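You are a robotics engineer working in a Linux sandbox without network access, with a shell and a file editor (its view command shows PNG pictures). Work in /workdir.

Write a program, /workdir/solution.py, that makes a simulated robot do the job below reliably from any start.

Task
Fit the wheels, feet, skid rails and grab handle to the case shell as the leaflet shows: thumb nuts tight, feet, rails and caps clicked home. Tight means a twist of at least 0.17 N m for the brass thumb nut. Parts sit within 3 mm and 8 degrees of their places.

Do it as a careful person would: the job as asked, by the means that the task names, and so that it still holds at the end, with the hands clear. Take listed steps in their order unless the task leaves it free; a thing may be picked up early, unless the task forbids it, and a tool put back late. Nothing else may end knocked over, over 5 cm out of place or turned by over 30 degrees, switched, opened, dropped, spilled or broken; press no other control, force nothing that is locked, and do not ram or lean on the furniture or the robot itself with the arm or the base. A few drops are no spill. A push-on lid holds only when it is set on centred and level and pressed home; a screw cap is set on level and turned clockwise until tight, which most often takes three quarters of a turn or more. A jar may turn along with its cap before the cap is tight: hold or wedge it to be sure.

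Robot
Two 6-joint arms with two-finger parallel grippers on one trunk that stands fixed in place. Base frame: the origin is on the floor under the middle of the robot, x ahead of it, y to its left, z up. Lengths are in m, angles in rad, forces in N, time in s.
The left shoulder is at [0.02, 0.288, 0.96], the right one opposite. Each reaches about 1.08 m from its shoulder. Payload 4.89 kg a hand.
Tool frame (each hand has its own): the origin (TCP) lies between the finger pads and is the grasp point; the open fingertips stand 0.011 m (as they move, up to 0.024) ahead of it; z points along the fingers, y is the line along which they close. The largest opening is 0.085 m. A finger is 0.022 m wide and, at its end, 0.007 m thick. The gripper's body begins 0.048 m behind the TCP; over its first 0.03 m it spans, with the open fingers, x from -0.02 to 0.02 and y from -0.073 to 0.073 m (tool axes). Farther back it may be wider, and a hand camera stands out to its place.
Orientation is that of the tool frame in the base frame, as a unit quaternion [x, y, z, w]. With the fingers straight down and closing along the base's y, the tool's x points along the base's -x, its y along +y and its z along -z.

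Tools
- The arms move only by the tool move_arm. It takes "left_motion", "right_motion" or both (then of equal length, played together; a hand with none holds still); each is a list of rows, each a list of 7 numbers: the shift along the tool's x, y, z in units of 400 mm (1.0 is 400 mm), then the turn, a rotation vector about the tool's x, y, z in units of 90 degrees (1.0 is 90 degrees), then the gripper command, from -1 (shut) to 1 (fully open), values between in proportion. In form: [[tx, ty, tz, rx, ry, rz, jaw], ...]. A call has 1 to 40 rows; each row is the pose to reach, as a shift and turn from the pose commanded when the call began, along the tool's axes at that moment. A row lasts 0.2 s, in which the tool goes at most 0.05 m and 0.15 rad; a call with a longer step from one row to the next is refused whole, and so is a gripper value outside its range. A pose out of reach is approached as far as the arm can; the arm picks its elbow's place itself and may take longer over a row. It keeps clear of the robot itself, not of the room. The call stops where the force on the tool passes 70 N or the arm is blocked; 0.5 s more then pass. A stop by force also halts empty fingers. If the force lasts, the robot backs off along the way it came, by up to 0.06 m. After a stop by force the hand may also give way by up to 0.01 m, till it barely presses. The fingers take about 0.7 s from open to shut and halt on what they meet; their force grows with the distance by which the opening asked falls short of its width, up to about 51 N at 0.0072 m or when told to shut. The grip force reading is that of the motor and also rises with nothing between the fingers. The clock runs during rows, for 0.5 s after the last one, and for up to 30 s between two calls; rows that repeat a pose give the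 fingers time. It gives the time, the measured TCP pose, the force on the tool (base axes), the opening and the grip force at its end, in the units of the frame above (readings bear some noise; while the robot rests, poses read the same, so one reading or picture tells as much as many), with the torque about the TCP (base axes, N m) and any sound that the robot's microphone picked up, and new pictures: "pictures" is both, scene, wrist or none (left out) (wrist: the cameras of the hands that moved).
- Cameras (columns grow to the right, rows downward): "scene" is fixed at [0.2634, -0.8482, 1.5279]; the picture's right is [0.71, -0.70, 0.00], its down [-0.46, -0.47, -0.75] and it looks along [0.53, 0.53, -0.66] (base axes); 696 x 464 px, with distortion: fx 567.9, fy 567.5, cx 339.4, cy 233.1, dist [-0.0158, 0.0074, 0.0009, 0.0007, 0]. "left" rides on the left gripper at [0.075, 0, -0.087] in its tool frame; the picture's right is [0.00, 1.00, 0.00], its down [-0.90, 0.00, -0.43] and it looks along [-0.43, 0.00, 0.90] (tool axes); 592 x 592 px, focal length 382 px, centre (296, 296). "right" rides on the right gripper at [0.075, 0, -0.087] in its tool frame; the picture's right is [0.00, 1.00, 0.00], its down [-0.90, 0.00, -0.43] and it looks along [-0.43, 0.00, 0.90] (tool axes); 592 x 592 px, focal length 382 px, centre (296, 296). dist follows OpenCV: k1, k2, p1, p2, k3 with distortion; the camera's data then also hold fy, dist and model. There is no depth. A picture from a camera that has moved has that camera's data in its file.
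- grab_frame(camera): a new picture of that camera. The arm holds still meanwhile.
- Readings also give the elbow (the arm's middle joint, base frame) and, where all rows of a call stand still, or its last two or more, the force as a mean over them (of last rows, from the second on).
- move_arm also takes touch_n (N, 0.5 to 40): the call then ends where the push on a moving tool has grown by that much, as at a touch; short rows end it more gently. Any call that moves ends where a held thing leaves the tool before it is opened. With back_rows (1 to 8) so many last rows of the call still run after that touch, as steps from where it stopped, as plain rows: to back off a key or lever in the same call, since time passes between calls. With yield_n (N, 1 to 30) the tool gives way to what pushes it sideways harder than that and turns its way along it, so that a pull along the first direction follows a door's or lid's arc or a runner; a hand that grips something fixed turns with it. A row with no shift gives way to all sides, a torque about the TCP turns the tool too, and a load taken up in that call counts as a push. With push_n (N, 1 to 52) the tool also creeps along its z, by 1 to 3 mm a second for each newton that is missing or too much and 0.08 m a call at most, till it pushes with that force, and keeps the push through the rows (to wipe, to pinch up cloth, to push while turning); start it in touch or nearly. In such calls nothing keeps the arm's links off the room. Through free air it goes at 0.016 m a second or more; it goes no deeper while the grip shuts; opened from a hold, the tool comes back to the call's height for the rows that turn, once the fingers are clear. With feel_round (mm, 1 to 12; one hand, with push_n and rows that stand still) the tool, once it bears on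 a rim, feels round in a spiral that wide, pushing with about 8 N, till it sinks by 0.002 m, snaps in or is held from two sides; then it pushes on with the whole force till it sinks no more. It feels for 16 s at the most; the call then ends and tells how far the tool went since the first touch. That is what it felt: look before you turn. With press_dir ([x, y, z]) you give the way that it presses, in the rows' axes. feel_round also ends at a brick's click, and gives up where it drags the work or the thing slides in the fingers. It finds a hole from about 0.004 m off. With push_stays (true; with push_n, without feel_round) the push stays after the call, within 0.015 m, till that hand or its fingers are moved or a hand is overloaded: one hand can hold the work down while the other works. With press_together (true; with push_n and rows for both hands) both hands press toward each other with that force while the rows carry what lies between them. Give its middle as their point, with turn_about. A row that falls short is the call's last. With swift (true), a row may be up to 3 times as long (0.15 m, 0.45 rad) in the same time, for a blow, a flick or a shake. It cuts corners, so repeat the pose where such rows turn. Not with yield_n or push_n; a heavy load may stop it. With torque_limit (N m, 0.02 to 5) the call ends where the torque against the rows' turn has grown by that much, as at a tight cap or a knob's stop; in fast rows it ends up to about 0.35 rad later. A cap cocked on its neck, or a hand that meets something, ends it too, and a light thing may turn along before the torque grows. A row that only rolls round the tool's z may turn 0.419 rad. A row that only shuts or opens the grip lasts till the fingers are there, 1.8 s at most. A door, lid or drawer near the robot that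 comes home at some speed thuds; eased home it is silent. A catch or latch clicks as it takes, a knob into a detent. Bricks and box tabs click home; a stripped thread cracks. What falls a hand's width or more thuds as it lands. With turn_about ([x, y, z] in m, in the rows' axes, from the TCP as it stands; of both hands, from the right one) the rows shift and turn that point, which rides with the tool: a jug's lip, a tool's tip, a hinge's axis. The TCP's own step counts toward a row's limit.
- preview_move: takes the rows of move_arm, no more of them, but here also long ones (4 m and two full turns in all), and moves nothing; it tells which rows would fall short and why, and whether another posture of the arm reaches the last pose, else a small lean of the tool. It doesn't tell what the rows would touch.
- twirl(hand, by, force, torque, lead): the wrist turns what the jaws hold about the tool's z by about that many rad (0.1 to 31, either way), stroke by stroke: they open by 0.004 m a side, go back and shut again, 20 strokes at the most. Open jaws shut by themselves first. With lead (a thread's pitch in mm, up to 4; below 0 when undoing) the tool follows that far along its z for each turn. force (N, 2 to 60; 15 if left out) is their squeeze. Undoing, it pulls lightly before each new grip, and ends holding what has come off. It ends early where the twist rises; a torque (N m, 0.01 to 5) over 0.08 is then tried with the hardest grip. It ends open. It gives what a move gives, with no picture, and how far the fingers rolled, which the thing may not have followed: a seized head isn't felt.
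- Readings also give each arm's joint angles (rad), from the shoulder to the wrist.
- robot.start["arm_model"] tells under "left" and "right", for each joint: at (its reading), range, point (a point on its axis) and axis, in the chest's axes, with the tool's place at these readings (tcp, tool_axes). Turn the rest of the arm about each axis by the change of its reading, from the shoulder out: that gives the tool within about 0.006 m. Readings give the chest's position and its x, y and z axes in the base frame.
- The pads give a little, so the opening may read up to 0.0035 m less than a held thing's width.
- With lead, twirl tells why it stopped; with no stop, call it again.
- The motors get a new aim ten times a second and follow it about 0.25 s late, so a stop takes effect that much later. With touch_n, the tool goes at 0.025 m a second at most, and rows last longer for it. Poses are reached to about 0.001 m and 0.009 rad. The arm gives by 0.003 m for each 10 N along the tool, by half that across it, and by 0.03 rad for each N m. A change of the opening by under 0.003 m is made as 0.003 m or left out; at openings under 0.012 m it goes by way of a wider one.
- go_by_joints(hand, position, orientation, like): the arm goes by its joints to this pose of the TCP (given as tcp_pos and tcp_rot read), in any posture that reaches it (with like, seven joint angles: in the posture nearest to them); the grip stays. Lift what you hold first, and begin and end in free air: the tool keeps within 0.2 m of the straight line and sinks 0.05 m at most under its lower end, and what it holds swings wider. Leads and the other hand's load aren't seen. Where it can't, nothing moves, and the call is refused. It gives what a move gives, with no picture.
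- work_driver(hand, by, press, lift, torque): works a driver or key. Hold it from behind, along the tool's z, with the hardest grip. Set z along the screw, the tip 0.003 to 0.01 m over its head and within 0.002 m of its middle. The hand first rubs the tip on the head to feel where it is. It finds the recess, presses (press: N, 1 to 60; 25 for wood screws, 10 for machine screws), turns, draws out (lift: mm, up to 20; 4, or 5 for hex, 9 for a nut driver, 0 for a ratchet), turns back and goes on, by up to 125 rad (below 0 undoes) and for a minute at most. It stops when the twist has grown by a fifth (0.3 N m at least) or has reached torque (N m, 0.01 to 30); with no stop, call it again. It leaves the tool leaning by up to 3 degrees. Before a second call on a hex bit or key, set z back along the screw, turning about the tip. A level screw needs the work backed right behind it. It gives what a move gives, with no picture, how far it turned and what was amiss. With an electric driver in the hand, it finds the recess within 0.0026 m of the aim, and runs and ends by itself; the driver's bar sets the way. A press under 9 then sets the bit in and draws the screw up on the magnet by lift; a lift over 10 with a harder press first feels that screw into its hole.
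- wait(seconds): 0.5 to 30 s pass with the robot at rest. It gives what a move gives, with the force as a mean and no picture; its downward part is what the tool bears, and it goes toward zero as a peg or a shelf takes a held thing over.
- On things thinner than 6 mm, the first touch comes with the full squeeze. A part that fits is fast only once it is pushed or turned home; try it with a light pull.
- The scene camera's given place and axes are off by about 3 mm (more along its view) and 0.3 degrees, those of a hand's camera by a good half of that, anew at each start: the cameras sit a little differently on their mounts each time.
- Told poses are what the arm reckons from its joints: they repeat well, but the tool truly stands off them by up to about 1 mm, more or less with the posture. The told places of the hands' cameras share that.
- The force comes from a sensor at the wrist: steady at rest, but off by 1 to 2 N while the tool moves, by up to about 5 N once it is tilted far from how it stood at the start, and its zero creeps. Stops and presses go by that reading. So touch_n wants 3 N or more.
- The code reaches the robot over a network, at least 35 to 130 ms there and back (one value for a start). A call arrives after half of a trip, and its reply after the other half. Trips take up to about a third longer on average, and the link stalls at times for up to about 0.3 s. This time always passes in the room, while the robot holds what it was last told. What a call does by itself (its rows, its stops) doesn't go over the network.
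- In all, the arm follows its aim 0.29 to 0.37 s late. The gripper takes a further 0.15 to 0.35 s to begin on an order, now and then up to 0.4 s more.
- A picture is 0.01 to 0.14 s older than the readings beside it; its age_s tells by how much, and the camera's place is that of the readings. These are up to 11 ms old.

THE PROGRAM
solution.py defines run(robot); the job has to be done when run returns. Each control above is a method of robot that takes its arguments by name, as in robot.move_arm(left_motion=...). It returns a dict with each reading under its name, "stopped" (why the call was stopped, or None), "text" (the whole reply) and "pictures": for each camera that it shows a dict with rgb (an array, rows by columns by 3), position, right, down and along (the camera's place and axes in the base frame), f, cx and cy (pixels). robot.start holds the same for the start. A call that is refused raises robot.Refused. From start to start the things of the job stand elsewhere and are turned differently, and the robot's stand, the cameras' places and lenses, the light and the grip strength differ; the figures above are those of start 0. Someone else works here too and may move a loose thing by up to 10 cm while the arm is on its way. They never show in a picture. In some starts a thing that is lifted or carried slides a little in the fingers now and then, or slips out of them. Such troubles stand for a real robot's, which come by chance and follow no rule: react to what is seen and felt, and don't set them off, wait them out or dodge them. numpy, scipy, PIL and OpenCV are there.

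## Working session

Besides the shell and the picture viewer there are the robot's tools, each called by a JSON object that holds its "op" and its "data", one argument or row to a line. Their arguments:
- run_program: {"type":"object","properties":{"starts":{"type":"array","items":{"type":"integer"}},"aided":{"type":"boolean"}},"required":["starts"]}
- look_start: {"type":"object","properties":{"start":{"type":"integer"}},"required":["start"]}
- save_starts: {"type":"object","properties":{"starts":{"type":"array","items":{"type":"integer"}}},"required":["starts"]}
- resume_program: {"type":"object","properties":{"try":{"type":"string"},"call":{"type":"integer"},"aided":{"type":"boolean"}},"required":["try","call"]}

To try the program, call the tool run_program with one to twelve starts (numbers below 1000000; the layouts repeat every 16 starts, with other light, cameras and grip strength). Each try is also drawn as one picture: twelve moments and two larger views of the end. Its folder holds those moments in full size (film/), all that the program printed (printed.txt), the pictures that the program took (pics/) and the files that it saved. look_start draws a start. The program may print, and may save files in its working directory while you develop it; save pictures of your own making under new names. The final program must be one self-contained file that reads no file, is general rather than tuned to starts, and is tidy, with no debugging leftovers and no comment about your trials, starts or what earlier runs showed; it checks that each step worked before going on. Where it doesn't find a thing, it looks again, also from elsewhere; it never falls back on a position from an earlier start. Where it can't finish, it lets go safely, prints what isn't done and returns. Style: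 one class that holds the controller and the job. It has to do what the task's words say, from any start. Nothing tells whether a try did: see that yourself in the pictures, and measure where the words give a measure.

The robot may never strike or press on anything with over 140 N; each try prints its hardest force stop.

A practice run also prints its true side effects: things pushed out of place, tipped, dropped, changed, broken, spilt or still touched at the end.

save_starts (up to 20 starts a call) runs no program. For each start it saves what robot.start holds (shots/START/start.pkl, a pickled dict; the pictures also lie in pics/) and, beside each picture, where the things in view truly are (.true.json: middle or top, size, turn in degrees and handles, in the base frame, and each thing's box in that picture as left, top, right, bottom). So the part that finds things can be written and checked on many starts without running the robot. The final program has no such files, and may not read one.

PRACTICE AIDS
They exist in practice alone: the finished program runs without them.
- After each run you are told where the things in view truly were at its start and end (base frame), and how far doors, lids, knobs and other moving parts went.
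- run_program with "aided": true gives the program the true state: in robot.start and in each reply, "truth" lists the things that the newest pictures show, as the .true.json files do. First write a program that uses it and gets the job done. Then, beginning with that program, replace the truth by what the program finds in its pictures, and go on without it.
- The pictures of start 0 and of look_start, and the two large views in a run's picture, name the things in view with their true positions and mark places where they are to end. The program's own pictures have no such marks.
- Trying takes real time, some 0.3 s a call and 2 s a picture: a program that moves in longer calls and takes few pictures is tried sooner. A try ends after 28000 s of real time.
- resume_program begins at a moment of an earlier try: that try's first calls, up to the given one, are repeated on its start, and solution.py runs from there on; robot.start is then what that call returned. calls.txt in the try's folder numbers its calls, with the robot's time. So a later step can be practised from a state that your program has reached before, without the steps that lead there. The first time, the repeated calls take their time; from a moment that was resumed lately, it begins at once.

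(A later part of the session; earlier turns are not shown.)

```bash
cd /workdir && cat src/c_kit.py
```

```text
# ---------------------------------------------------------------- the kit (given in mm)

TABLE = 0.74
SHELL_TOP = 40
UNSEEN, BLUE, DARK, GREY, WHITE, TEAL, RED, ORANGE, BRASS, WOOD = range(10)
STUDS = [(x, y) for x in (-135.5, 135.5) for y in (-24.2, 80)]
STUD_HOLES = [(0, -52.1), (0, 52.1)]
WHEEL_PLACES = [(x, 27.9) for x in (-135.5, 135.5)]
FOOT_PEGS = [(x, -76) for x in (-135.5, 135.5)]
HANDLE_PEGS = [(x, -68.1) for x in (-54.2, 54.2)]
RAIL_PEGS = [(x, y) for x in (-72.5, 72.5) for y in (-12, 68)]
PEGS = [(FOOT_PEGS, 6, 54), (HANDLE_PEGS, 4, 55.7), (RAIL_PEGS, 3.2, 48)]
TYRE = ((32, 3), (31.7, 6.5), (30.8, 8.8), (29.5, 10.2), (27.8, 11), (26, 11.1))
HALF_TURN = [spin(0), spin(math.pi)]
CORNERS = (0, -5, 5, -9, 9)
ROUND = [spin(k * 15 * DEGREE) for k in range(24)]


def holes(radius, places, top, bottom=0):
    return [(ring(radius, z, x, y, 24), normal) for x, y in places for z, normal in ((top, EZ), (bottom, -EZ))]


def pegs(places, radius, top, bottom=38):
    return [lathe([(radius, bottom), (radius, top - 2), (radius - 1.1, top)], x, y, 16) for x, y in places]


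def seats(places, height, axes=None):
    return [frame(np.array([x, y, height]) * MM, axes) for x, y in places]


def rest(body, up):
    """The pose of a body that lies on the table with one of its directions upward."""
    axes = turn(swing(unit(np.array(up, float)), EZ))
    middle = axes @ body.middle
    return frame((-middle[0], -middle[1], TABLE - (body.vertices @ axes[2]).min()), axes)


def grip(point, across, width, bites, asides=(0,), angles=range(0, 360, 5), alongs=(0,)):
    """The ways to pinch a thing at a point, or some mm along its y from there: tool poses in its frame, from some
    angles round the line along which the fingers close, with the fingertips so many mm past the point and so many
    aside of it."""
    across, holds, costs = unit(np.array(across, float)), [], []
    first = -EZ if abs(across[2]) < 0.5 else EX
    first = unit(first - across * (first @ across))
    for angle, bite, aside, along, side in product(angles, bites, asides, alongs, (across, -across)):
        ahead = turn(across * angle * DEGREE) @ first
        holds.append(frame((point + along * EY) * MM, np.c_[np.cross(side, ahead), side, ahead])
                     @ frame((aside * MM, 0, bite * MM - fingertip(width * MM))))
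        costs.append(0.4 * bites.index(bite) / len(bites) + 0.04 * abs(aside) + 0.02 * along)
    return Record(point=np.array(point) * MM, width=width * MM, least=(width - 4) * MM, holds=np.array(holds),
                  costs=np.array(costs))


def rough_grips(body, pose):
    """Level pinches across the outline of a thing as it lies. The thing may turn in the fingers as they shut."""
    grips = []
    for yaw in range(0, 180, 5):
        across = pose[:3, :3].T @ turn(EZ * yaw * DEGREE)[0]
        spread = (body.vertices - body.middle) @ across
        middle = body.middle + across * (spread.max() + spread.min()) / 2
        grips.append((middle / MM, across, np.ptp(spread) / MM))
    grips = [grip(*facts, (8, 4, 0, -4), (0, -8, 8)) for facts in sorted(grips, key=lambda facts: facts[2])[:3]]
    return [Record(**{**vars(pinch), 'least': 3 * MM}) for pinch in grips if pinch.width < FULL_OPENING - 8 * MM]


def tipped(degrees):
    return math.sin(degrees * DEGREE), 0, math.cos(degrees * DEGREE)


def turns_matter(sort, pose):
    """Whether a thing in this pose looks different when it is turned about the upright."""
    return len(sort.spins) < len(ROUND) or abs(pose[2, 2]) < 0.99


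def same_way_up(sort, pose, other):
    return max((pose @ symmetry)[2, :3] @ other[2, :3] for symmetry in sort.spins) > math.cos(12 * DEGREE)


def nearest_rest(sort, pose):
    return max(sort.rests, key=lambda way: max((pose @ symmetry)[2, :3] @ way[2, :3] for symmetry in sort.spins))


def stages_to(sort, pose):
    """The ways to set a thing down, from its first way to the one in which it lies or will come to rest."""
    resting = nearest_rest(sort, pose)
    return [*takewhile(lambda stage: not same_way_up(sort, stage, resting), sort.stages), resting]


def yawed(sort, resting, spot):
    """The poses of a thing that rests in one way at a spot, turned all round."""
    return [shifted(spin(yaw * DEGREE) @ resting, (*spot, 0))
            for yaw in (range(0, 360, 45) if turns_matter(sort, resting) else [0])]


def kind(name, body, colours, count, ups, stages=(), level=0, trim=(), drop=0, clicks=(), **facts):
    """One sort of thing. It rests with one of its ups upward, and comes with the first, so many mm above the table.
    A fallen one is righted by way of the stages, the nearest to its first way first. It is seated with the first of
    its grips."""
    return Record(name=name, body=body, colours=colours, trim=trim, count=count, drop=drop, clicks=clicks,
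                  rests=[rest(body, up) for up in ups], stages=[rest(body, up) for up in (ups[0], *stages)],
                  comes=shifted(rest(body, ups[0]), EZ * level * MM), **facts)


SHELL = kind(
    'shell', edged_body(
        [rounded(170, 102, 21.5, 0, 40, 6.5)] + pegs(STUDS, 3.1, 91.1, 81),
        [(rectangle(-35.3, 35.3, 24.9, 55.4, 40), EZ)]
        + [(ring(radius - 1.25, top, x, y, 20), EZ) for places, radius, top in PEGS for x, y in places],
        pegs(STUDS, 2.9, 83) + [peg for sizes in PEGS for peg in pegs(*sizes)], step=2.5),
    (TEAL,), 1, [EZ], trim=(WHITE, DARK, GREY, ORANGE, BRASS, RED), spins=[spin(0)],
    grips=[grip((x, y, 62), EX, 40, (10, 4)) for x, y in WHEEL_PLACES])
KEEPER_RACK = Record(
    name='keeper rack', colours=(WOOD,), trim=(),
    body=solid_body([box(-86, 86, -71, 71, 0, 5)] + mirrored([box(-81, 81, 37, 47, 5, 17)], EY)))
WHEEL_RACK = Record(
    name='wheel rack', colours=(WOOD,), trim=(),
    body=solid_body([box(-86, 86, -41, 41, 0, 6)] + mirrored([box(30, 60, -23, 23, 5, 12)], EX)))
HOUSING = kind(
    'housing', edged_body(
        mirrored([box(-20, 20, 36.2, 66, 0, 38.6)], EY) + mirrored([box(13.1, 20, -4.7, 4.7, 0, 29.6)], EX)
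        + mirrored(mirrored([box(13.1, 20, 4.7, 36.2, 0, 38.6)], EX), EY), holes(4, STUD_HOLES, 38.6)),
    (DARK,), 2, [EZ, -EZ, EX, EY], [EY], trim=(GREY,), spins=HALF_TURN, seats=seats(WHEEL_PLACES, SHELL_TOP),
    entry=51.1, slack=3,
    grips=[grip((0, 0, 22), EX, 40, (10, 4)), grip((0, 0, 19.3), EX, 40, (10, 2, -6), alongs=(0, 25, 48)),
           grip((0, 0, 19.3), EZ, 38.6, (10, 2, -6), alongs=(0, 25, 42))])
WHEEL = kind(
    'wheel', edged_body(
        [lathe([(radius, side * z) for radius, z in TYRE for side in (-1, 1)], sides=60),
         lathe([(3.9, -18.8), (3.9, 18.8)], sides=20)],
        holes(21.3, [(0, 0)], 11.1, -11.1)),
    (ORANGE,), 2, [EX, tipped(17.5)], level=8, trim=(GREY, DARK, WHITE),
    spins=ROUND + [pose @ spin(math.pi, EX) for pose in ROUND],
    seats=seats(WHEEL_PLACES, 73.5, turn(-EY * math.pi / 2)),
    entry=9, slack=6.5, grips=[grip((0, 0, 0), EZ, 22, (-11, -14)), grip((0, 0, 0), EY, 64, (8, 4))])
KEEPER = kind(
    'keeper', edged_body(
        mirrored([box(-20, 20, 34.6, 66.1, -2.4, 2.4)], EY) + mirrored([box(13.1, 20, -34.6, 34.6, -2.4, 2.4)], EX),
        holes(3.8, STUD_HOLES, 2.4, -2.4)),
    (GREY,), 2, [EZ], level=17, spins=HALF_TURN + [pose @ spin(math.pi, EX) for pose in HALF_TURN],
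    seats=seats(WHEEL_PLACES, 81), entry=12.5, slack=8, drop=4,
    grips=[grip((0, 0, 0), EX, 40, (5, 3, 1.5, 0)), grip((0, 0, 0), EX, 40, (5, 1.5, 0), alongs=(25, 50))])
NUT = kind(
    'thumb nut', edged_body([lathe([(12.5, 4.3), (12.5, 11.1), (12, 12)])],
                            holes(3.25, [(0, 0)], 12) + [(ring(7, 0, sides=24), -EZ)],
                            [lathe([(7, 0), (7, 4.7)], sides=24)], step=1),
    (BRASS, WOOD), 4, [EZ, -EZ, EX], [tipped(35), tipped(68), EX], trim=(WHITE,), spins=ROUND,
    seats=seats(STUDS, 83.6), entry=7.5, slack=9,
    grips=[grip((0, 0, 8), EY, 24, (6, 4, 2), angles=[0]), grip((0, 0, 8), EY, 24, (5, 3, 1.5), CORNERS)])
FOOT = kind(
    'foot', edged_body([lathe([(14.9, 0), (14.9, 12), (12.4, 58.3), (12.4, 63.2), (9.55, 66)])],
                       [(ring(6.5, 0), -EZ)], step=1),
    (DARK,), 2, [(1, 0, -0.057), EZ, -EZ], trim=(GREY,), spins=ROUND, seats=seats(FOOT_PEGS, SHELL_TOP),
    entry=14, slack=9, clicks=[(0, 0, 66)], grips=[grip((0, 0, 36), EY, 27.5, (10, 6, 3))])
RAIL = kind(
    'rail', edged_body([np.vstack([box(-8, 8, -60, 60, 0, 9), rounded(8, 60, 3, 9, 15.7, 3)])],
                       [(ring(3.5, 0, 0, y), -EZ) for y in (-40, 40)]),
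    (GREY, DARK), 2, [EZ, -EZ, EX, EY], [EY], spins=HALF_TURN, seats=seats([(-72.5, 28), (72.5, 28)], SHELL_TOP),
    entry=8, slack=5, clicks=[(0, 0, 15.7), (0, 40, 15.7), (0, -40, 15.7)],
    grips=[grip((0, 0, 9), EX, 16, (5, 3, 1, -1, -3)), grip((0, 0, 8), EX, 16, (5, 2, -1), alongs=(0, 25, 45)),
           grip((0, 0, 8), EZ, 15.7, (5, 2, -1), alongs=(0, 25, 48))])
HANDLE = kind(
    'handle', edged_body(
        mirrored([box(33, 67, -12, 12, 0, 5), box(33, 40, -10, 10, 5, 26)], EX)
        + [np.vstack([box(-40, 40, -10, 10, 26, 31.5), rectangle(-38, 38, -8, 8, 33.5)])],
        holes(4.5, [(-54.2, 0), (54.2, 0)], 5)),
    (DARK,), 1, [EZ, -EZ, (0, 1, -0.075)], [(0, 0.3, 1), EY, tipped(70)], trim=(GREY,), spins=HALF_TURN,
    seats=seats([(0, -68.1)], SHELL_TOP), entry=15.7, slack=3,
    grips=[grip((0, 0, 29), EY, 20, (8, 4)), grip((0, 0, 20), EX, 80, (6, 3, 0), CORNERS)])
CAP = kind(
    'cap', edged_body([lathe([(9, 0), (9, 12.4), (6.6, 15)])], [(ring(4, 0), -EZ)], step=1),
    (RED,), 2, [EZ, -EZ, EX], [tipped(25), EX], trim=(GREY, ORANGE), spins=ROUND, seats=seats(HANDLE_PEGS, 45),
    entry=10.7, slack=7.5, clicks=[(0, 0, 15)],
    grips=[grip((0, 0, 8), EY, 18, (4, 2, 0), angles=range(-20, 21, 5)), grip((0, 0, 7), EY, 18, (4, 2), CORNERS)])
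STEPS = (HOUSING, WHEEL, KEEPER, NUT, FOOT, RAIL, HANDLE, CAP)
```

```bash
cd /workdir && cat src/d_see.py src/e_plan.py
```

```text
# ---------------------------------------------------------------- pictures

TABLE_COLOUR = np.array([158, 176, 190])
GAMMA = (255 * np.linspace(0, 1, 256) ** 1.5).astype(np.float32)


def camera_pose(picture):
    axes = np.array([picture['right'], picture['down'], picture['along']]).T
    return frame(picture['position'], Rotation.from_matrix(axes).as_matrix())


def project(view, points):
    local = apply(inverse(view.pose), points)
    return view.centre + view.f * local[..., :2] / np.maximum(local[..., 2:], 0.01)


def pixels_at(image, where, blend=cv2.INTER_LINEAR):
    where = np.asarray(where, np.float32)
    return cv2.remap(image, where[..., 0], where[..., 1], blend, borderMode=cv2.BORDER_CONSTANT)


def colour_labels(rgb, gain):
    """The name of each pixel's colour, once the gain has taken out the camera's cast."""
    red, green, blue = np.log(cv2.GaussianBlur(rgb.astype(np.float32), (0, 0), 0.9) * gain + 10).transpose(2, 0, 1)
    red, blue = red - green, blue - green
    rules = [(DARK, (green < 3.6) & (red < 0.5)), (TEAL, red < np.where(green > 4.6, -0.26, -0.45)),
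             (RED, (red > 0.4) & (blue > -0.5 * red)),
             (ORANGE, red > 0.42), (BRASS, (blue < -0.85) | (blue < -0.4) & (green > 5.3 + 0.8 * (blue + 0.4))),
             (WOOD, (blue < -0.2) & (red > 0.04) & (green > 3.9)), (BLUE, (blue - red > 0.115) & (green > 4.25)),
             (DARK, green < 4.5), (GREY, green < 5.25)]
    return np.select([rule for _, rule in rules], [name for name, _ in rules], WHITE).astype(np.uint8)


def silhouette(view, body, pose):
    mask = np.zeros(view.rgb.shape[:2], np.uint8)
    for corners in body.corners:
        hull = cv2.convexHull(np.round(16 * project(view, apply(pose, corners))).astype(np.int32))
        cv2.fillConvexPoly(mask, hull, 1, shift=4)
    return mask


def grown(mask, reach):
    """The mask, or the heights, widened by so many cells; narrowed below zero."""
    disc = cv2.getStructuringElement(cv2.MORPH_ELLIPSE, (2 * abs(reach) + 1,) * 2)
    return (cv2.dilate if reach > 0 else cv2.erode)(mask, disc)


def visible_edges(view, body, pose, others):
    """The indices of the body's edge samples that the view shows."""
    eye = view.pose[:3, 3]
    sight = unit(apply(inverse(pose), eye) - body.points)
    a, b = (sight * body.face_a).sum(1), (sight * body.face_b).sum(1)
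    index = np.flatnonzero((a * b < 0) | body.sharp & (np.minimum(a, b) > 0.12))
    points = apply(pose, body.points[index])
    where = project(view, points)
    keep = ((points - eye) @ view.pose[:3, 2] > 0.03) & (where > 8).all(1) & (where < len(view.rgb) - 9).all(1)
    for other, other_pose, margin in [(view.gripper, view.tool, MM), (body, pose, -0.15 * MM), *others]:
        keep[keep] = ~hidden(points[keep], eye, other, other_pose, margin)
    return index[keep]


def edge_offsets(view, body, pose, index, spread):
    """For edge samples: their places, how they move across their edge in the picture for a shift in space, and the
    offset and strength of the best edge that the picture shows near them."""
    points = apply(pose, body.points[index])
    where = project(view, points)
    slopes = np.stack([project(view, points + axis * 0.01 * MM) - where for axis in np.eye(3)], -1) / (0.01 * MM)
    along = unit(np.einsum('nij,nj->ni', slopes, body.tangents[index] @ pose[:3, :3].T) + 1e-9)
    normals = along[:, ::-1] * (-1, 1)
    reach = math.ceil(1.5 * spread) + 2
    offsets = np.arange(-reach, reach + 0.1, 0.5)
    across = where[:, None] + normals[:, None] * offsets[:, None]
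    colour = sum(pixels_at(view.image, across + k * along[:, None]) for k in (-1, 0, 1)) / 3
    strength = np.linalg.norm(colour[:, 4:] - colour[:, :-4], axis=2)
    low, peak, high, offsets = strength[:, :-2], strength[:, 1:-1], strength[:, 2:], offsets[3:-3]
    merit = np.where((peak >= low) & (peak > high), np.sqrt(peak), 0) * np.exp(-0.5 * (offsets / spread) ** 2)
    best = np.arange(len(index)), merit.argmax(1)
    fine = 0.25 * (low[best] - high[best]) / np.minimum(low[best] - 2 * peak[best] + high[best], -1e-6)
    return (points, np.einsum('nij,ni->nj', slopes, normals), offsets[best[1]] + np.clip(fine, -0.25, 0.25),
            np.where(merit[best] > 0, peak[best], 0))


def edge_equations(view, body, pose, index, spread):
    """Weighted equations for the shift and the turn about the base's origin that bring some edge samples onto the
    edges in the picture, and how many of them lie on an edge out of how many."""
    if len(index) < 4:
        return np.zeros((0, 6)), np.zeros(0), np.zeros(2)
    points, slopes, offsets, strength = edge_offsets(view, body, pose, index, spread)
    sight = unit(body.points[index] - apply(inverse(pose), view.pose[:3, 3]))
    lengths = body.weights[index] * np.linalg.norm(np.cross(body.tangents[index], sight), axis=1)
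    clear = np.minimum(strength / 18, 1) * lengths
    weight = clear * np.minimum(strength / 18, 1) / (1 + (offsets / (0.4 * spread)) ** 2) ** 2
    scale = np.sqrt(weight * min(1, 40 / max(weight.sum(), 1))) / (0.25 * spread)
    tally = np.array([(clear * np.exp(-0.5 * (offsets / 0.8) ** 2)).sum(), lengths.sum()])
    return np.c_[slopes, np.cross(points, slopes)] * scale[:, None], offsets * scale, tally


def twist_map(axes, centre):
    """Turns a shift along some axes and a turn about a point into the same motion about the base's origin."""
    return np.block([[axes, np.cross(centre, axes.T).T], [np.zeros((3, 3)), axes]])


def twisted(pose, twist, axes, centre):
    return shifted(turned(pose, axes @ twist[3:], centre), axes @ twist[:3])


def fit_pose(views, body, start, doubt, others=(), axes=np.eye(3), centre=None, spread=6):
    """Fits a body's edges to the views, from a pose whose doubt is given in mm and degrees along and about the axes.
    Gives the pose and the share of its edges that the pictures show."""
    centre = apply(start, body.middle) if centre is None else centre
    stiffness = np.diag(1 / (np.array(doubt) * np.repeat([MM, DEGREE], 3) + 1e-7) ** 2)
    twist, pose, tally = np.zeros(6), start, np.zeros(2)
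    for reach in np.maximum(spread * 0.68 ** np.arange(math.ceil(2.6 * math.log(spread)) + 1), 1.5):
        rows, offsets, tallies = zip(*(edge_equations(view, body, pose, visible_edges(view, body, pose, others), reach)
                                       for view in views))
        rows, tally = np.vstack(rows) @ twist_map(axes, centre + axes @ twist[:3]), sum(tallies)
        twist += np.linalg.solve(rows.T @ rows + stiffness, rows.T @ np.concatenate(offsets) - stiffness @ twist)
        pose = twisted(start, twist, axes, centre)
    return pose, tally[0] / max(tally[1], 15)


def telling_edges(views, body, pose, rival, others):
    """Of the edges that a body has in this pose but not in a rival one, the share that the pictures show."""
    tally = np.array([1.5, 5])
    for view in views:
        index = visible_edges(view, body, pose, others)
        theirs = project(view, apply(rival, body.points[visible_edges(view, body, rival, others)]))
        gaps = KDTree(theirs).query(project(view, apply(pose, body.points[index])))[0]
        tally += edge_equations(view, body, pose, index[gaps > 2.5], 1.5)[2]
    return tally[0] / tally[1]


def mistoned(views, pose):
    """The share of a rail's upper side that is pale where this pose has its dark base, or the other way round."""
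    spots = [(x, 0, 0, -1) for x in (-5, 5)] + [(x, 15.7, 0, 1) for x in (-3, 3)]
    spots += [(8 * side, z, side, 0) for side in (-1, 1) for z in (3, 6, 12)]
    points = np.array([(x, y, z) for x, z, *normal in spots if normal @ pose[2, [0, 2]] > 0.5
                       for y in range(-50, 51, 20)]).reshape(-1, 3)
    if not len(points):
        return 0
    tones = np.array([pixels_at(view.tones, project(view, apply(pose, points * MM))[None])[0] for view in views])
    return np.mean((tones > 105) != (points[:, 2] > 9))


def colour_match(views, sort, pose, others=()):
    """How much more the thing's colours fill its outline than they show just outside it."""
    counts, level = np.zeros((2, 2)), apply(pose, sort.body.middle)[2]
    for view in views:
        shape, eye = silhouette(view, sort.body, pose), view.pose[:3, 3]
        for row, zone in zip(counts, (grown(shape, -1), grown(shape, 7) - grown(shape, 3))):
            pixels = np.argwhere(zone)
            stride = 1 + len(pixels) // 500
            pixels = pixels[::stride]
            labels = view.labels[tuple(pixels.T)]
            rays = np.c_[(pixels[:, ::-1] - view.centre) / view.f, np.ones(len(pixels))] @ view.pose[:3, :3].T
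            points = eye + rays * (level - eye[2]) / np.minimum(rays[:, 2:], -0.05)
            keep = ~np.isin(labels, (UNSEEN, *sort.trim))
            for other in others:
                keep[keep] = ~hidden(points[keep], eye, *other)
            row += stride * np.isin(labels[keep], sort.colours).sum(), stride * keep.sum()
    inside, around = counts[:, 0] / np.maximum(counts[:, 1], 60)
    return inside - 0.7 * around


# ---------------------------------------------------------------- maps of the table

CELL = 2 * MM
MAP_CORNER = np.array([0.36, -0.96])
MAP_SHAPE = (490, 900)


def cells(points):
    index = np.rint((points[..., :2] - MAP_CORNER) / CELL).astype(np.int32)
    return np.clip(index[..., 0], 0, MAP_SHAPE[0] - 1), np.clip(index[..., 1], 0, MAP_SHAPE[1] - 1)


def map_lens(view, height):
    """The projection from the map's cells at one height to the picture."""
    ground = np.array([[0, CELL, MAP_CORNER[0]], [CELL, 0, MAP_CORNER[1]], [0, 0, height], [0, 0, 1]])
    lens = np.array([[view.f, 0, view.centre[0]], [0, view.f, view.centre[1]], [0, 0, 1]])
    return lens @ inverse(view.pose)[:3] @ ground


def from_above(view, image, height):
    """The image laid out on the map, as if all that it shows lay at one height."""
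    return cv2.warpPerspective(image, map_lens(view, height), MAP_SHAPE[::-1],
                               flags=cv2.INTER_NEAREST | cv2.WARP_INVERSE_MAP)


def in_picture(view, mask):
    """A mask on the table as the view shows it."""
    return cv2.warpPerspective(mask, map_lens(view, TABLE), view.labels.shape[::-1], flags=cv2.INTER_NEAREST)


def colour_share(views, colours, against, height):
    """For each cell at a height, the share of the views that see these colours there rather than the others."""
    votes = np.zeros(256, np.uint8)
    votes[list(against)] = 1
    votes[list(colours)] = 17
    seen = sum(cv2.LUT(from_above(view, view.labels, height), votes) for view in views[-15:])
    return (seen >> 4) / ((seen & 15) + np.float32(0.2))


def largest_patch(mask):
    """The convex hull of the mask's largest patch."""
    outlines = cv2.findContours(mask.astype(np.uint8), cv2.RETR_EXTERNAL, cv2.CHAIN_APPROX_SIMPLE)[0]
    hull = np.zeros(MAP_SHAPE, np.uint8)
    if outlines:
        cv2.fillConvexPoly(hull, cv2.convexHull(max(outlines, key=cv2.contourArea)), 1)
    return hull


def likely_poses(views, sort, resting, area):
    """Where the colours on the map look like a thing that rests in this way, best first."""
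    vertices = apply(resting, sort.body.vertices)
    low, high = vertices.min(0), vertices.max(0)
    step = max(CELL, math.sqrt(np.prod((high - low)[:2])) / 30)
    plane = lattice(low[:2] - 3 * step, high[:2] + 3 * step, step)
    heights = low[2] + (SHELL_TOP * MM if sort is SHELL else high[2] - low[2]) * np.array([0.1, 0.5, 0.9])
    gaps = [outside(sort.body, apply(inverse(resting), np.c_[plane, np.full(len(plane), z)])) for z in heights]
    sides = ConvexHull(vertices[:, :2]).equations
    nearest = (plane @ sides[:, :2].T + sides[:, 2]).max(1)
    shares = [colour_share(views, sort.colours, (BLUE, WOOD, TEAL), z) for z in heights]
    inside = [thinned(plane[gap < -0.5 * MM], 60) for gap in gaps]
    border = thinned(plane[(nearest > 2 * MM) & (nearest < 3 * step)], 80)
    stride = round(step / CELL)
    near = grown((np.min(shares, axis=0) > 0.4).astype(np.uint8), 6) & area
    spots = np.argwhere(near[::stride, ::stride]) * stride
    places, starts = spots * CELL + MAP_CORNER, spots @ (MAP_SHAPE[1], 1)
    yaws = np.arange(0, 180 if turns_matter(sort, resting) else 1, 6) * DEGREE
    scores = np.zeros((len(yaws), len(places)))
    for score, yaw in zip(scores, yaws):
        for share, points in zip(shares, inside):
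            for pattern, weight in ((points, 1 / sum(map(len, inside))), (border, -1 / (len(shares) * len(border)))):
                offsets = np.rint(pattern @ turn(-EZ * yaw)[:2, :2] / CELL).astype(int) @ (MAP_SHAPE[1], 1)
                score += weight * share.take(offsets[:, None] + starts, mode='clip').sum(0)
    best, found = scores.max(0, initial=0), []
    while len(found) < sort.count + 3 and best.max(initial=0) > 0.3:
        k = best.argmax()
        found.append(shifted(spin(yaws[scores[:, k].argmax()]) @ resting, np.r_[places[k], 0]))
        best[np.linalg.norm(places - places[k], axis=1) < max(0.7 * sort.body.radius, 15 * MM)] = 0
    return found


def tumbled_poses(views, sort, point):
    """Poses near a point, in any attitude, at which a thing lies within its colours in all the views, best first. A
    swarm of poses climbs by ever smaller random steps."""
    chance, body = np.random.default_rng(0), sort.body
    points = 0.97 * (thinned(np.vstack([body.points, body.vertices]), 90) - body.middle)
    masks = [np.select([np.isin(view.labels, labels) for labels in (sort.colours, sort.trim, UNSEEN)],
                       np.float32([1, 0.85, 0.6])) for view in views]
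    agility = 0.35 * body.radius / np.sqrt((points ** 2).sum(1)[:, None] - points ** 2).max(0)
    axes = Rotation.from_quat(chance.normal(size=(1500, 4))).as_matrix()
    places = point + chance.normal(size=(1500, 3)) * (5 * MM + 0.25 * body.radius)

    def fill(images, axes, places):
        spots = points @ axes.transpose(0, 2, 1) + places[:, None]
        return (np.prod([pixels_at(image, project(view, spots)).mean(1) for view, image in zip(views, images)], axis=0)
                - 30 * np.maximum(TABLE - spots[..., 2].min(1), 0))

    for size, count in (1, 400), (0.5, 200), (0.25, 100), (0.12, 60), (0.06, 60):
        images = [cv2.GaussianBlur(mask, (0, 0), 1 + 200 * size * body.radius) for mask in masks]
        scores = fill(images, axes, places)
        best = np.argsort(-scores)[:count]
        axes, places, scores = axes[best], places[best], scores[best]
        for _ in range(6000 // count):
            steps = chance.normal(size=(2, count, 3)) * size * chance.random((2, count, 1))
            tried = axes @ Rotation.from_rotvec(steps[0] * agility).as_matrix(), places + 0.25 * body.radius * steps[1]
            new = fill(images, *tried)
            better = new > scores
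            axes[better], places[better], scores[better] = tried[0][better], tried[1][better], new[better]
    found = []
    for k in np.argsort(-scores):
        pose = frame(places[k] - axes[k] @ body.middle, axes[k])
        if not any(same_way_up(sort, pose, other) for other in found):
            found.append(pose)
    return found[:8]


def thinned(points, count):
    return points[np.random.default_rng(0).permutation(len(points))[:count]]


def stamp(heights, body, pose):
    """Raises the map of heights to the body's top."""
    back = inverse(pose)
    for planes, corners in zip(body.planes, body.corners):
        rows, columns = cells(apply(pose, corners))
        window = np.s_[rows.min():rows.max() + 1, columns.min():columns.max() + 1]
        faces = planes @ back
        level = np.moveaxis(np.mgrid[window], 0, -1) * CELL + MAP_CORNER
        rising = np.where(np.abs(faces[:, 2]) < 1e-6, 1e-6, faces[:, 2])
        limits = (0.4 * MM - level @ faces[:, :2].T - faces[:, 3]) / rising
        top, bottom = limits[..., rising > 0].min(-1), limits[..., rising < 0].max(-1)
        heights[window] = np.maximum(heights[window], np.where(top > bottom, top - 0.4 * MM, 0))


def outline(body, pose):
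    """Points round a body, seen from above."""
    points = apply(pose, body.vertices)[:, :2]
    corners = points[ConvexHull(points).vertices]
    points = np.vstack([np.linspace(a, b, math.ceil(np.linalg.norm(b - a) / (10 * MM)), endpoint=False)
                        for a, b in zip(corners, np.roll(corners, 1, 0))])
    return points[np.unique(np.round(points / (6 * MM)), axis=0, return_index=True)[1]]


def footprint(body, pose):
    mask = np.zeros(MAP_SHAPE, np.uint8)
    cv2.fillConvexPoly(mask, cv2.convexHull(np.stack(cells(apply(pose, body.vertices))[::-1], -1)), 1)
    return mask


def find_racks(views, area):
    """The wooden racks on which the keepers and the wheels come."""
    wood = (colour_share(views, (WOOD,), (BLUE, TEAL), TABLE + 5 * MM) > 0.6).astype(np.uint8) & area
    wood = grown(grown(grown(grown(wood, -1), 1), 14), -14)
    racks = []
    for patch in cv2.findContours(wood, cv2.RETR_EXTERNAL, cv2.CHAIN_APPROX_SIMPLE)[0]:
        corners = cv2.boxPoints(cv2.minAreaRect(patch))[:, ::-1] * CELL + MAP_CORNER
        short, long = sorted(np.diff(corners[:3], axis=0), key=np.linalg.norm)
        if np.linalg.norm(short) > 50 * MM and np.linalg.norm(long) > 120 * MM:
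            racks.append(Record(sort=KEEPER_RACK if np.linalg.norm(short) > 110 * MM else WHEEL_RACK,
                                pose=shifted(spin(math.atan2(long[1], long[0])), (*corners.mean(0), TABLE))))
    return racks


# ---------------------------------------------------------------- planning grasps

TAKE_GAP, RELEASE_GAP, LEAST_DROP = 6 * MM, 3 * MM, 6 * MM
THREAD_PITCH, TIGHT, FIRM_PUSH = 1 * MM, 0.26, 56
SEARCH = [(0, 0), *ring(0.9, 0, sides=6)[[0, 3, 1, 4, 2, 5], :2], *ring(1.7, 0, sides=8)[:, :2]]
MARGINS = ((1, np.inf), (2, 0.3), (4, 0.1))
WRIST_BALL = np.vstack([ring(60 * math.cos(a), -60 * math.sin(a), sides=8) for a in (0, 0.6, 1.2)]) * MM
SIGHTS = unit(np.array([(0.7, 0, -1), (0, 0.6, -1), (0, -0.6, -1)]))
CLEAR_SIGHT = unit(np.array([-0.17, 0, 1]))


def upright_tool(position, yaw=0.0, lean=0.0):
    """Fingers down; a lean swings them away from the camera."""
    return frame(position, turn(EZ * yaw) @ DOWN @ turn(-EY * lean))


def hand_points(opening, shut_to=None):
    """Points of the fingers and of the rest of the hand; the fingertips as far ahead as at the narrower opening."""
    fingers, others = gripper_points(round(min(opening, FULL_OPENING) / MM))
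    return fingers + EZ * (fingertip(shut_to or opening) - fingertip(opening)), others


def releasing_points(width):
    fingers, others = hand_points(width + 2 * RELEASE_GAP)
    return np.vstack([fingers, hand_points(width)[0]]), others


def effort(hand, poses, headroom=40 * MM, dip=1, skew=0.07):
    """How awkward each tool pose is for the arm: infinite where it is out of reach, its fingers close too far off
    the level or its camera's side dips too far."""
    cost = np.full(poses.shape[:-2], np.inf)
    level = (np.abs(poses[..., 2, 1]) < skew) & (poses[..., 2, 2] < -0.45) & (poses[..., 2, 0] > -dip)
    poses = poses[level]
    joints = arm_posture(hand, poses)[0]
    strain = (2 * np.arccos(np.minimum(-poses[:, 2, 2], 1)) ** 2 + 0.5 * np.maximum(-poses[:, 2, 0], 0)
              + 3 * np.abs(poses[:, 2, 1]) + np.maximum(0.6 - joints[:, 2], 0) + 0.01 * joints[:, 5] ** 2)
    cost[level] = np.where(reachable(hand, poses) & reachable(hand, shifted(poses, EZ * headroom)), strain, np.inf)
    return cost


def placed_points(hand, poses, points):
    """Points that ride with the tool, and points on the wrist, for each tool pose."""
    wrist = arm_posture(hand, poses)[1][:, :, None] + WRIST_BALL
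    return np.concatenate([points @ poses[:, :3, :3].transpose(0, 2, 1) + poses[:, None, :3, 3],
                           np.nan_to_num(wrist.reshape(len(poses), -1, 3))], axis=1)


def crowding(hand, poses, points, maps):
    """How near the hand comes to things at each tool pose: infinite where it would touch them."""
    fingers, others = points
    where = placed_points(hand, poses, np.vstack([fingers, others]))
    where[:, :len(fingers), 2] -= 1 * MM
    where[:, len(fingers):, 2] -= 4 * MM
    index, cost = cells(where), np.zeros(len(poses))
    for heights, (_, price) in zip(maps, MARGINS):
        cost += np.where((heights[index] > where[..., 2]).any(1), price, 0)
    return cost


def best_hold(hand, pinch, ends, bound=np.inf):
    """The cheapest way to hold a thing that suits every end of a move. An end gives the poses that the thing may have
    there, the hand's points, the maps and the limits. Gives the cost and each end's pose of thing and tool."""
    tools = [end.poses[None] @ pinch.holds[:, None] for end in ends]
    efforts = [effort(hand, poses, **end.limits) for end, poses in zip(ends, tools)]
    least = pinch.costs + sum(costs.min(1) for costs in efforts)
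    best = None
    for hold in np.argsort(least):
        if least[hold] >= bound:
            break
        total, picks = pinch.costs[hold], []
        for end, options, costs in zip(ends, tools, efforts):
            usable = np.flatnonzero(total + costs[hold] < bound)
            if not len(usable):
                total = np.inf
                break
            costs = costs[hold, usable] + crowding(hand, options[hold, usable], end.points, end.maps)
            total += costs.min()
            picks.append((end.poses[usable[costs.argmin()]], options[hold, usable[costs.argmin()]]))
        if total < bound:
            bound, best = total, picks
    return (bound, best) if best else (np.inf, None)


def level_axes(tool):
    """Level axes with y along the line on which the fingers close."""
    across = unit(tool[:3, 1] * (1, 1, 0))
    return np.c_[np.cross(across, EZ), across, EZ]


def stretch(hand, points):
    """How far points lie from an arm's base, seen from above."""
    return np.linalg.norm(points[..., :2] - (ARM_BASE * MIRROR[hand])[:2], axis=-1)


def nearest_hand(point):
    return min(HANDS, key=lambda hand: stretch(hand, point))


def level_poses(places, yaws):
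    poses = np.tile(np.eye(4), (*np.shape(yaws), 1, 1))
    poses[..., 0, 0] = poses[..., 1, 1] = np.cos(yaws)
    poses[..., 1, 0], poses[..., 0, 1] = np.sin(yaws), -np.sin(yaws)
    poses[..., :2, 3], poses[..., 2, 3] = places, TABLE
    return poses


def heading(pose):
    return math.atan2(pose[1, 0], pose[0, 0])


def shell_gaps(poses, points):
    """For each pose of the shell, how far the nearest of some points lies outside its outline."""
    local = np.abs((points[:, :2] - poses[..., None, :2, 3]) @ poses[..., :2, :2])
    return np.linalg.norm(np.maximum(local - np.array([150, 82]) * MM, 0), axis=-1).min(-1) - 20 * MM


def seat_effort(hand, shells, sort, seat):
    """For each pose of the shell, how awkward it is for a hand to seat a part."""
    across = math.pi / 2 * (sort is not HANDLE)
    leans = [0] if sort in (NUT, CAP) else [-30, -15, 0, 15, 30]
    tools = np.array([upright_tool(seat[:3, 3] + EZ * 40 * MM, across + yaw, lean * DEGREE)
                      for yaw in (0, math.pi) for lean in leans])
    return effort(hand, shells[:, None] @ tools, 60 * MM).min(1)


def wrist_turn(hand, start, end):
    """How far the wrist rolls about the tool's z between two poses."""
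    first, last = arm_posture(hand, np.array([start, end]))[0][:, 5]
    return (last - first) * MIRROR[hand][1]


def nut_stroke(hand, stud, shell_heading):
    """The longest clockwise stroke on a stud that begins and ends with the fingers aside from the wheel: the tool's
    first pose and the angle."""
    aside = upright_tool((*stud, TABLE + 90.5 * MM + fingertip(NUT.grips[0].width)), shell_heading + math.pi / 2)
    roll = arm_posture(hand, aside)[0][5] * MIRROR[hand][1]
    first = roll % math.pi - math.pi
    begin, end = max(first - 0.55, JOINT_LOW[5] + 0.02), min(first + math.pi + 0.55, JOINT_HIGH[5] - 0.02)
    return aside @ spin(begin - roll), end - begin
```

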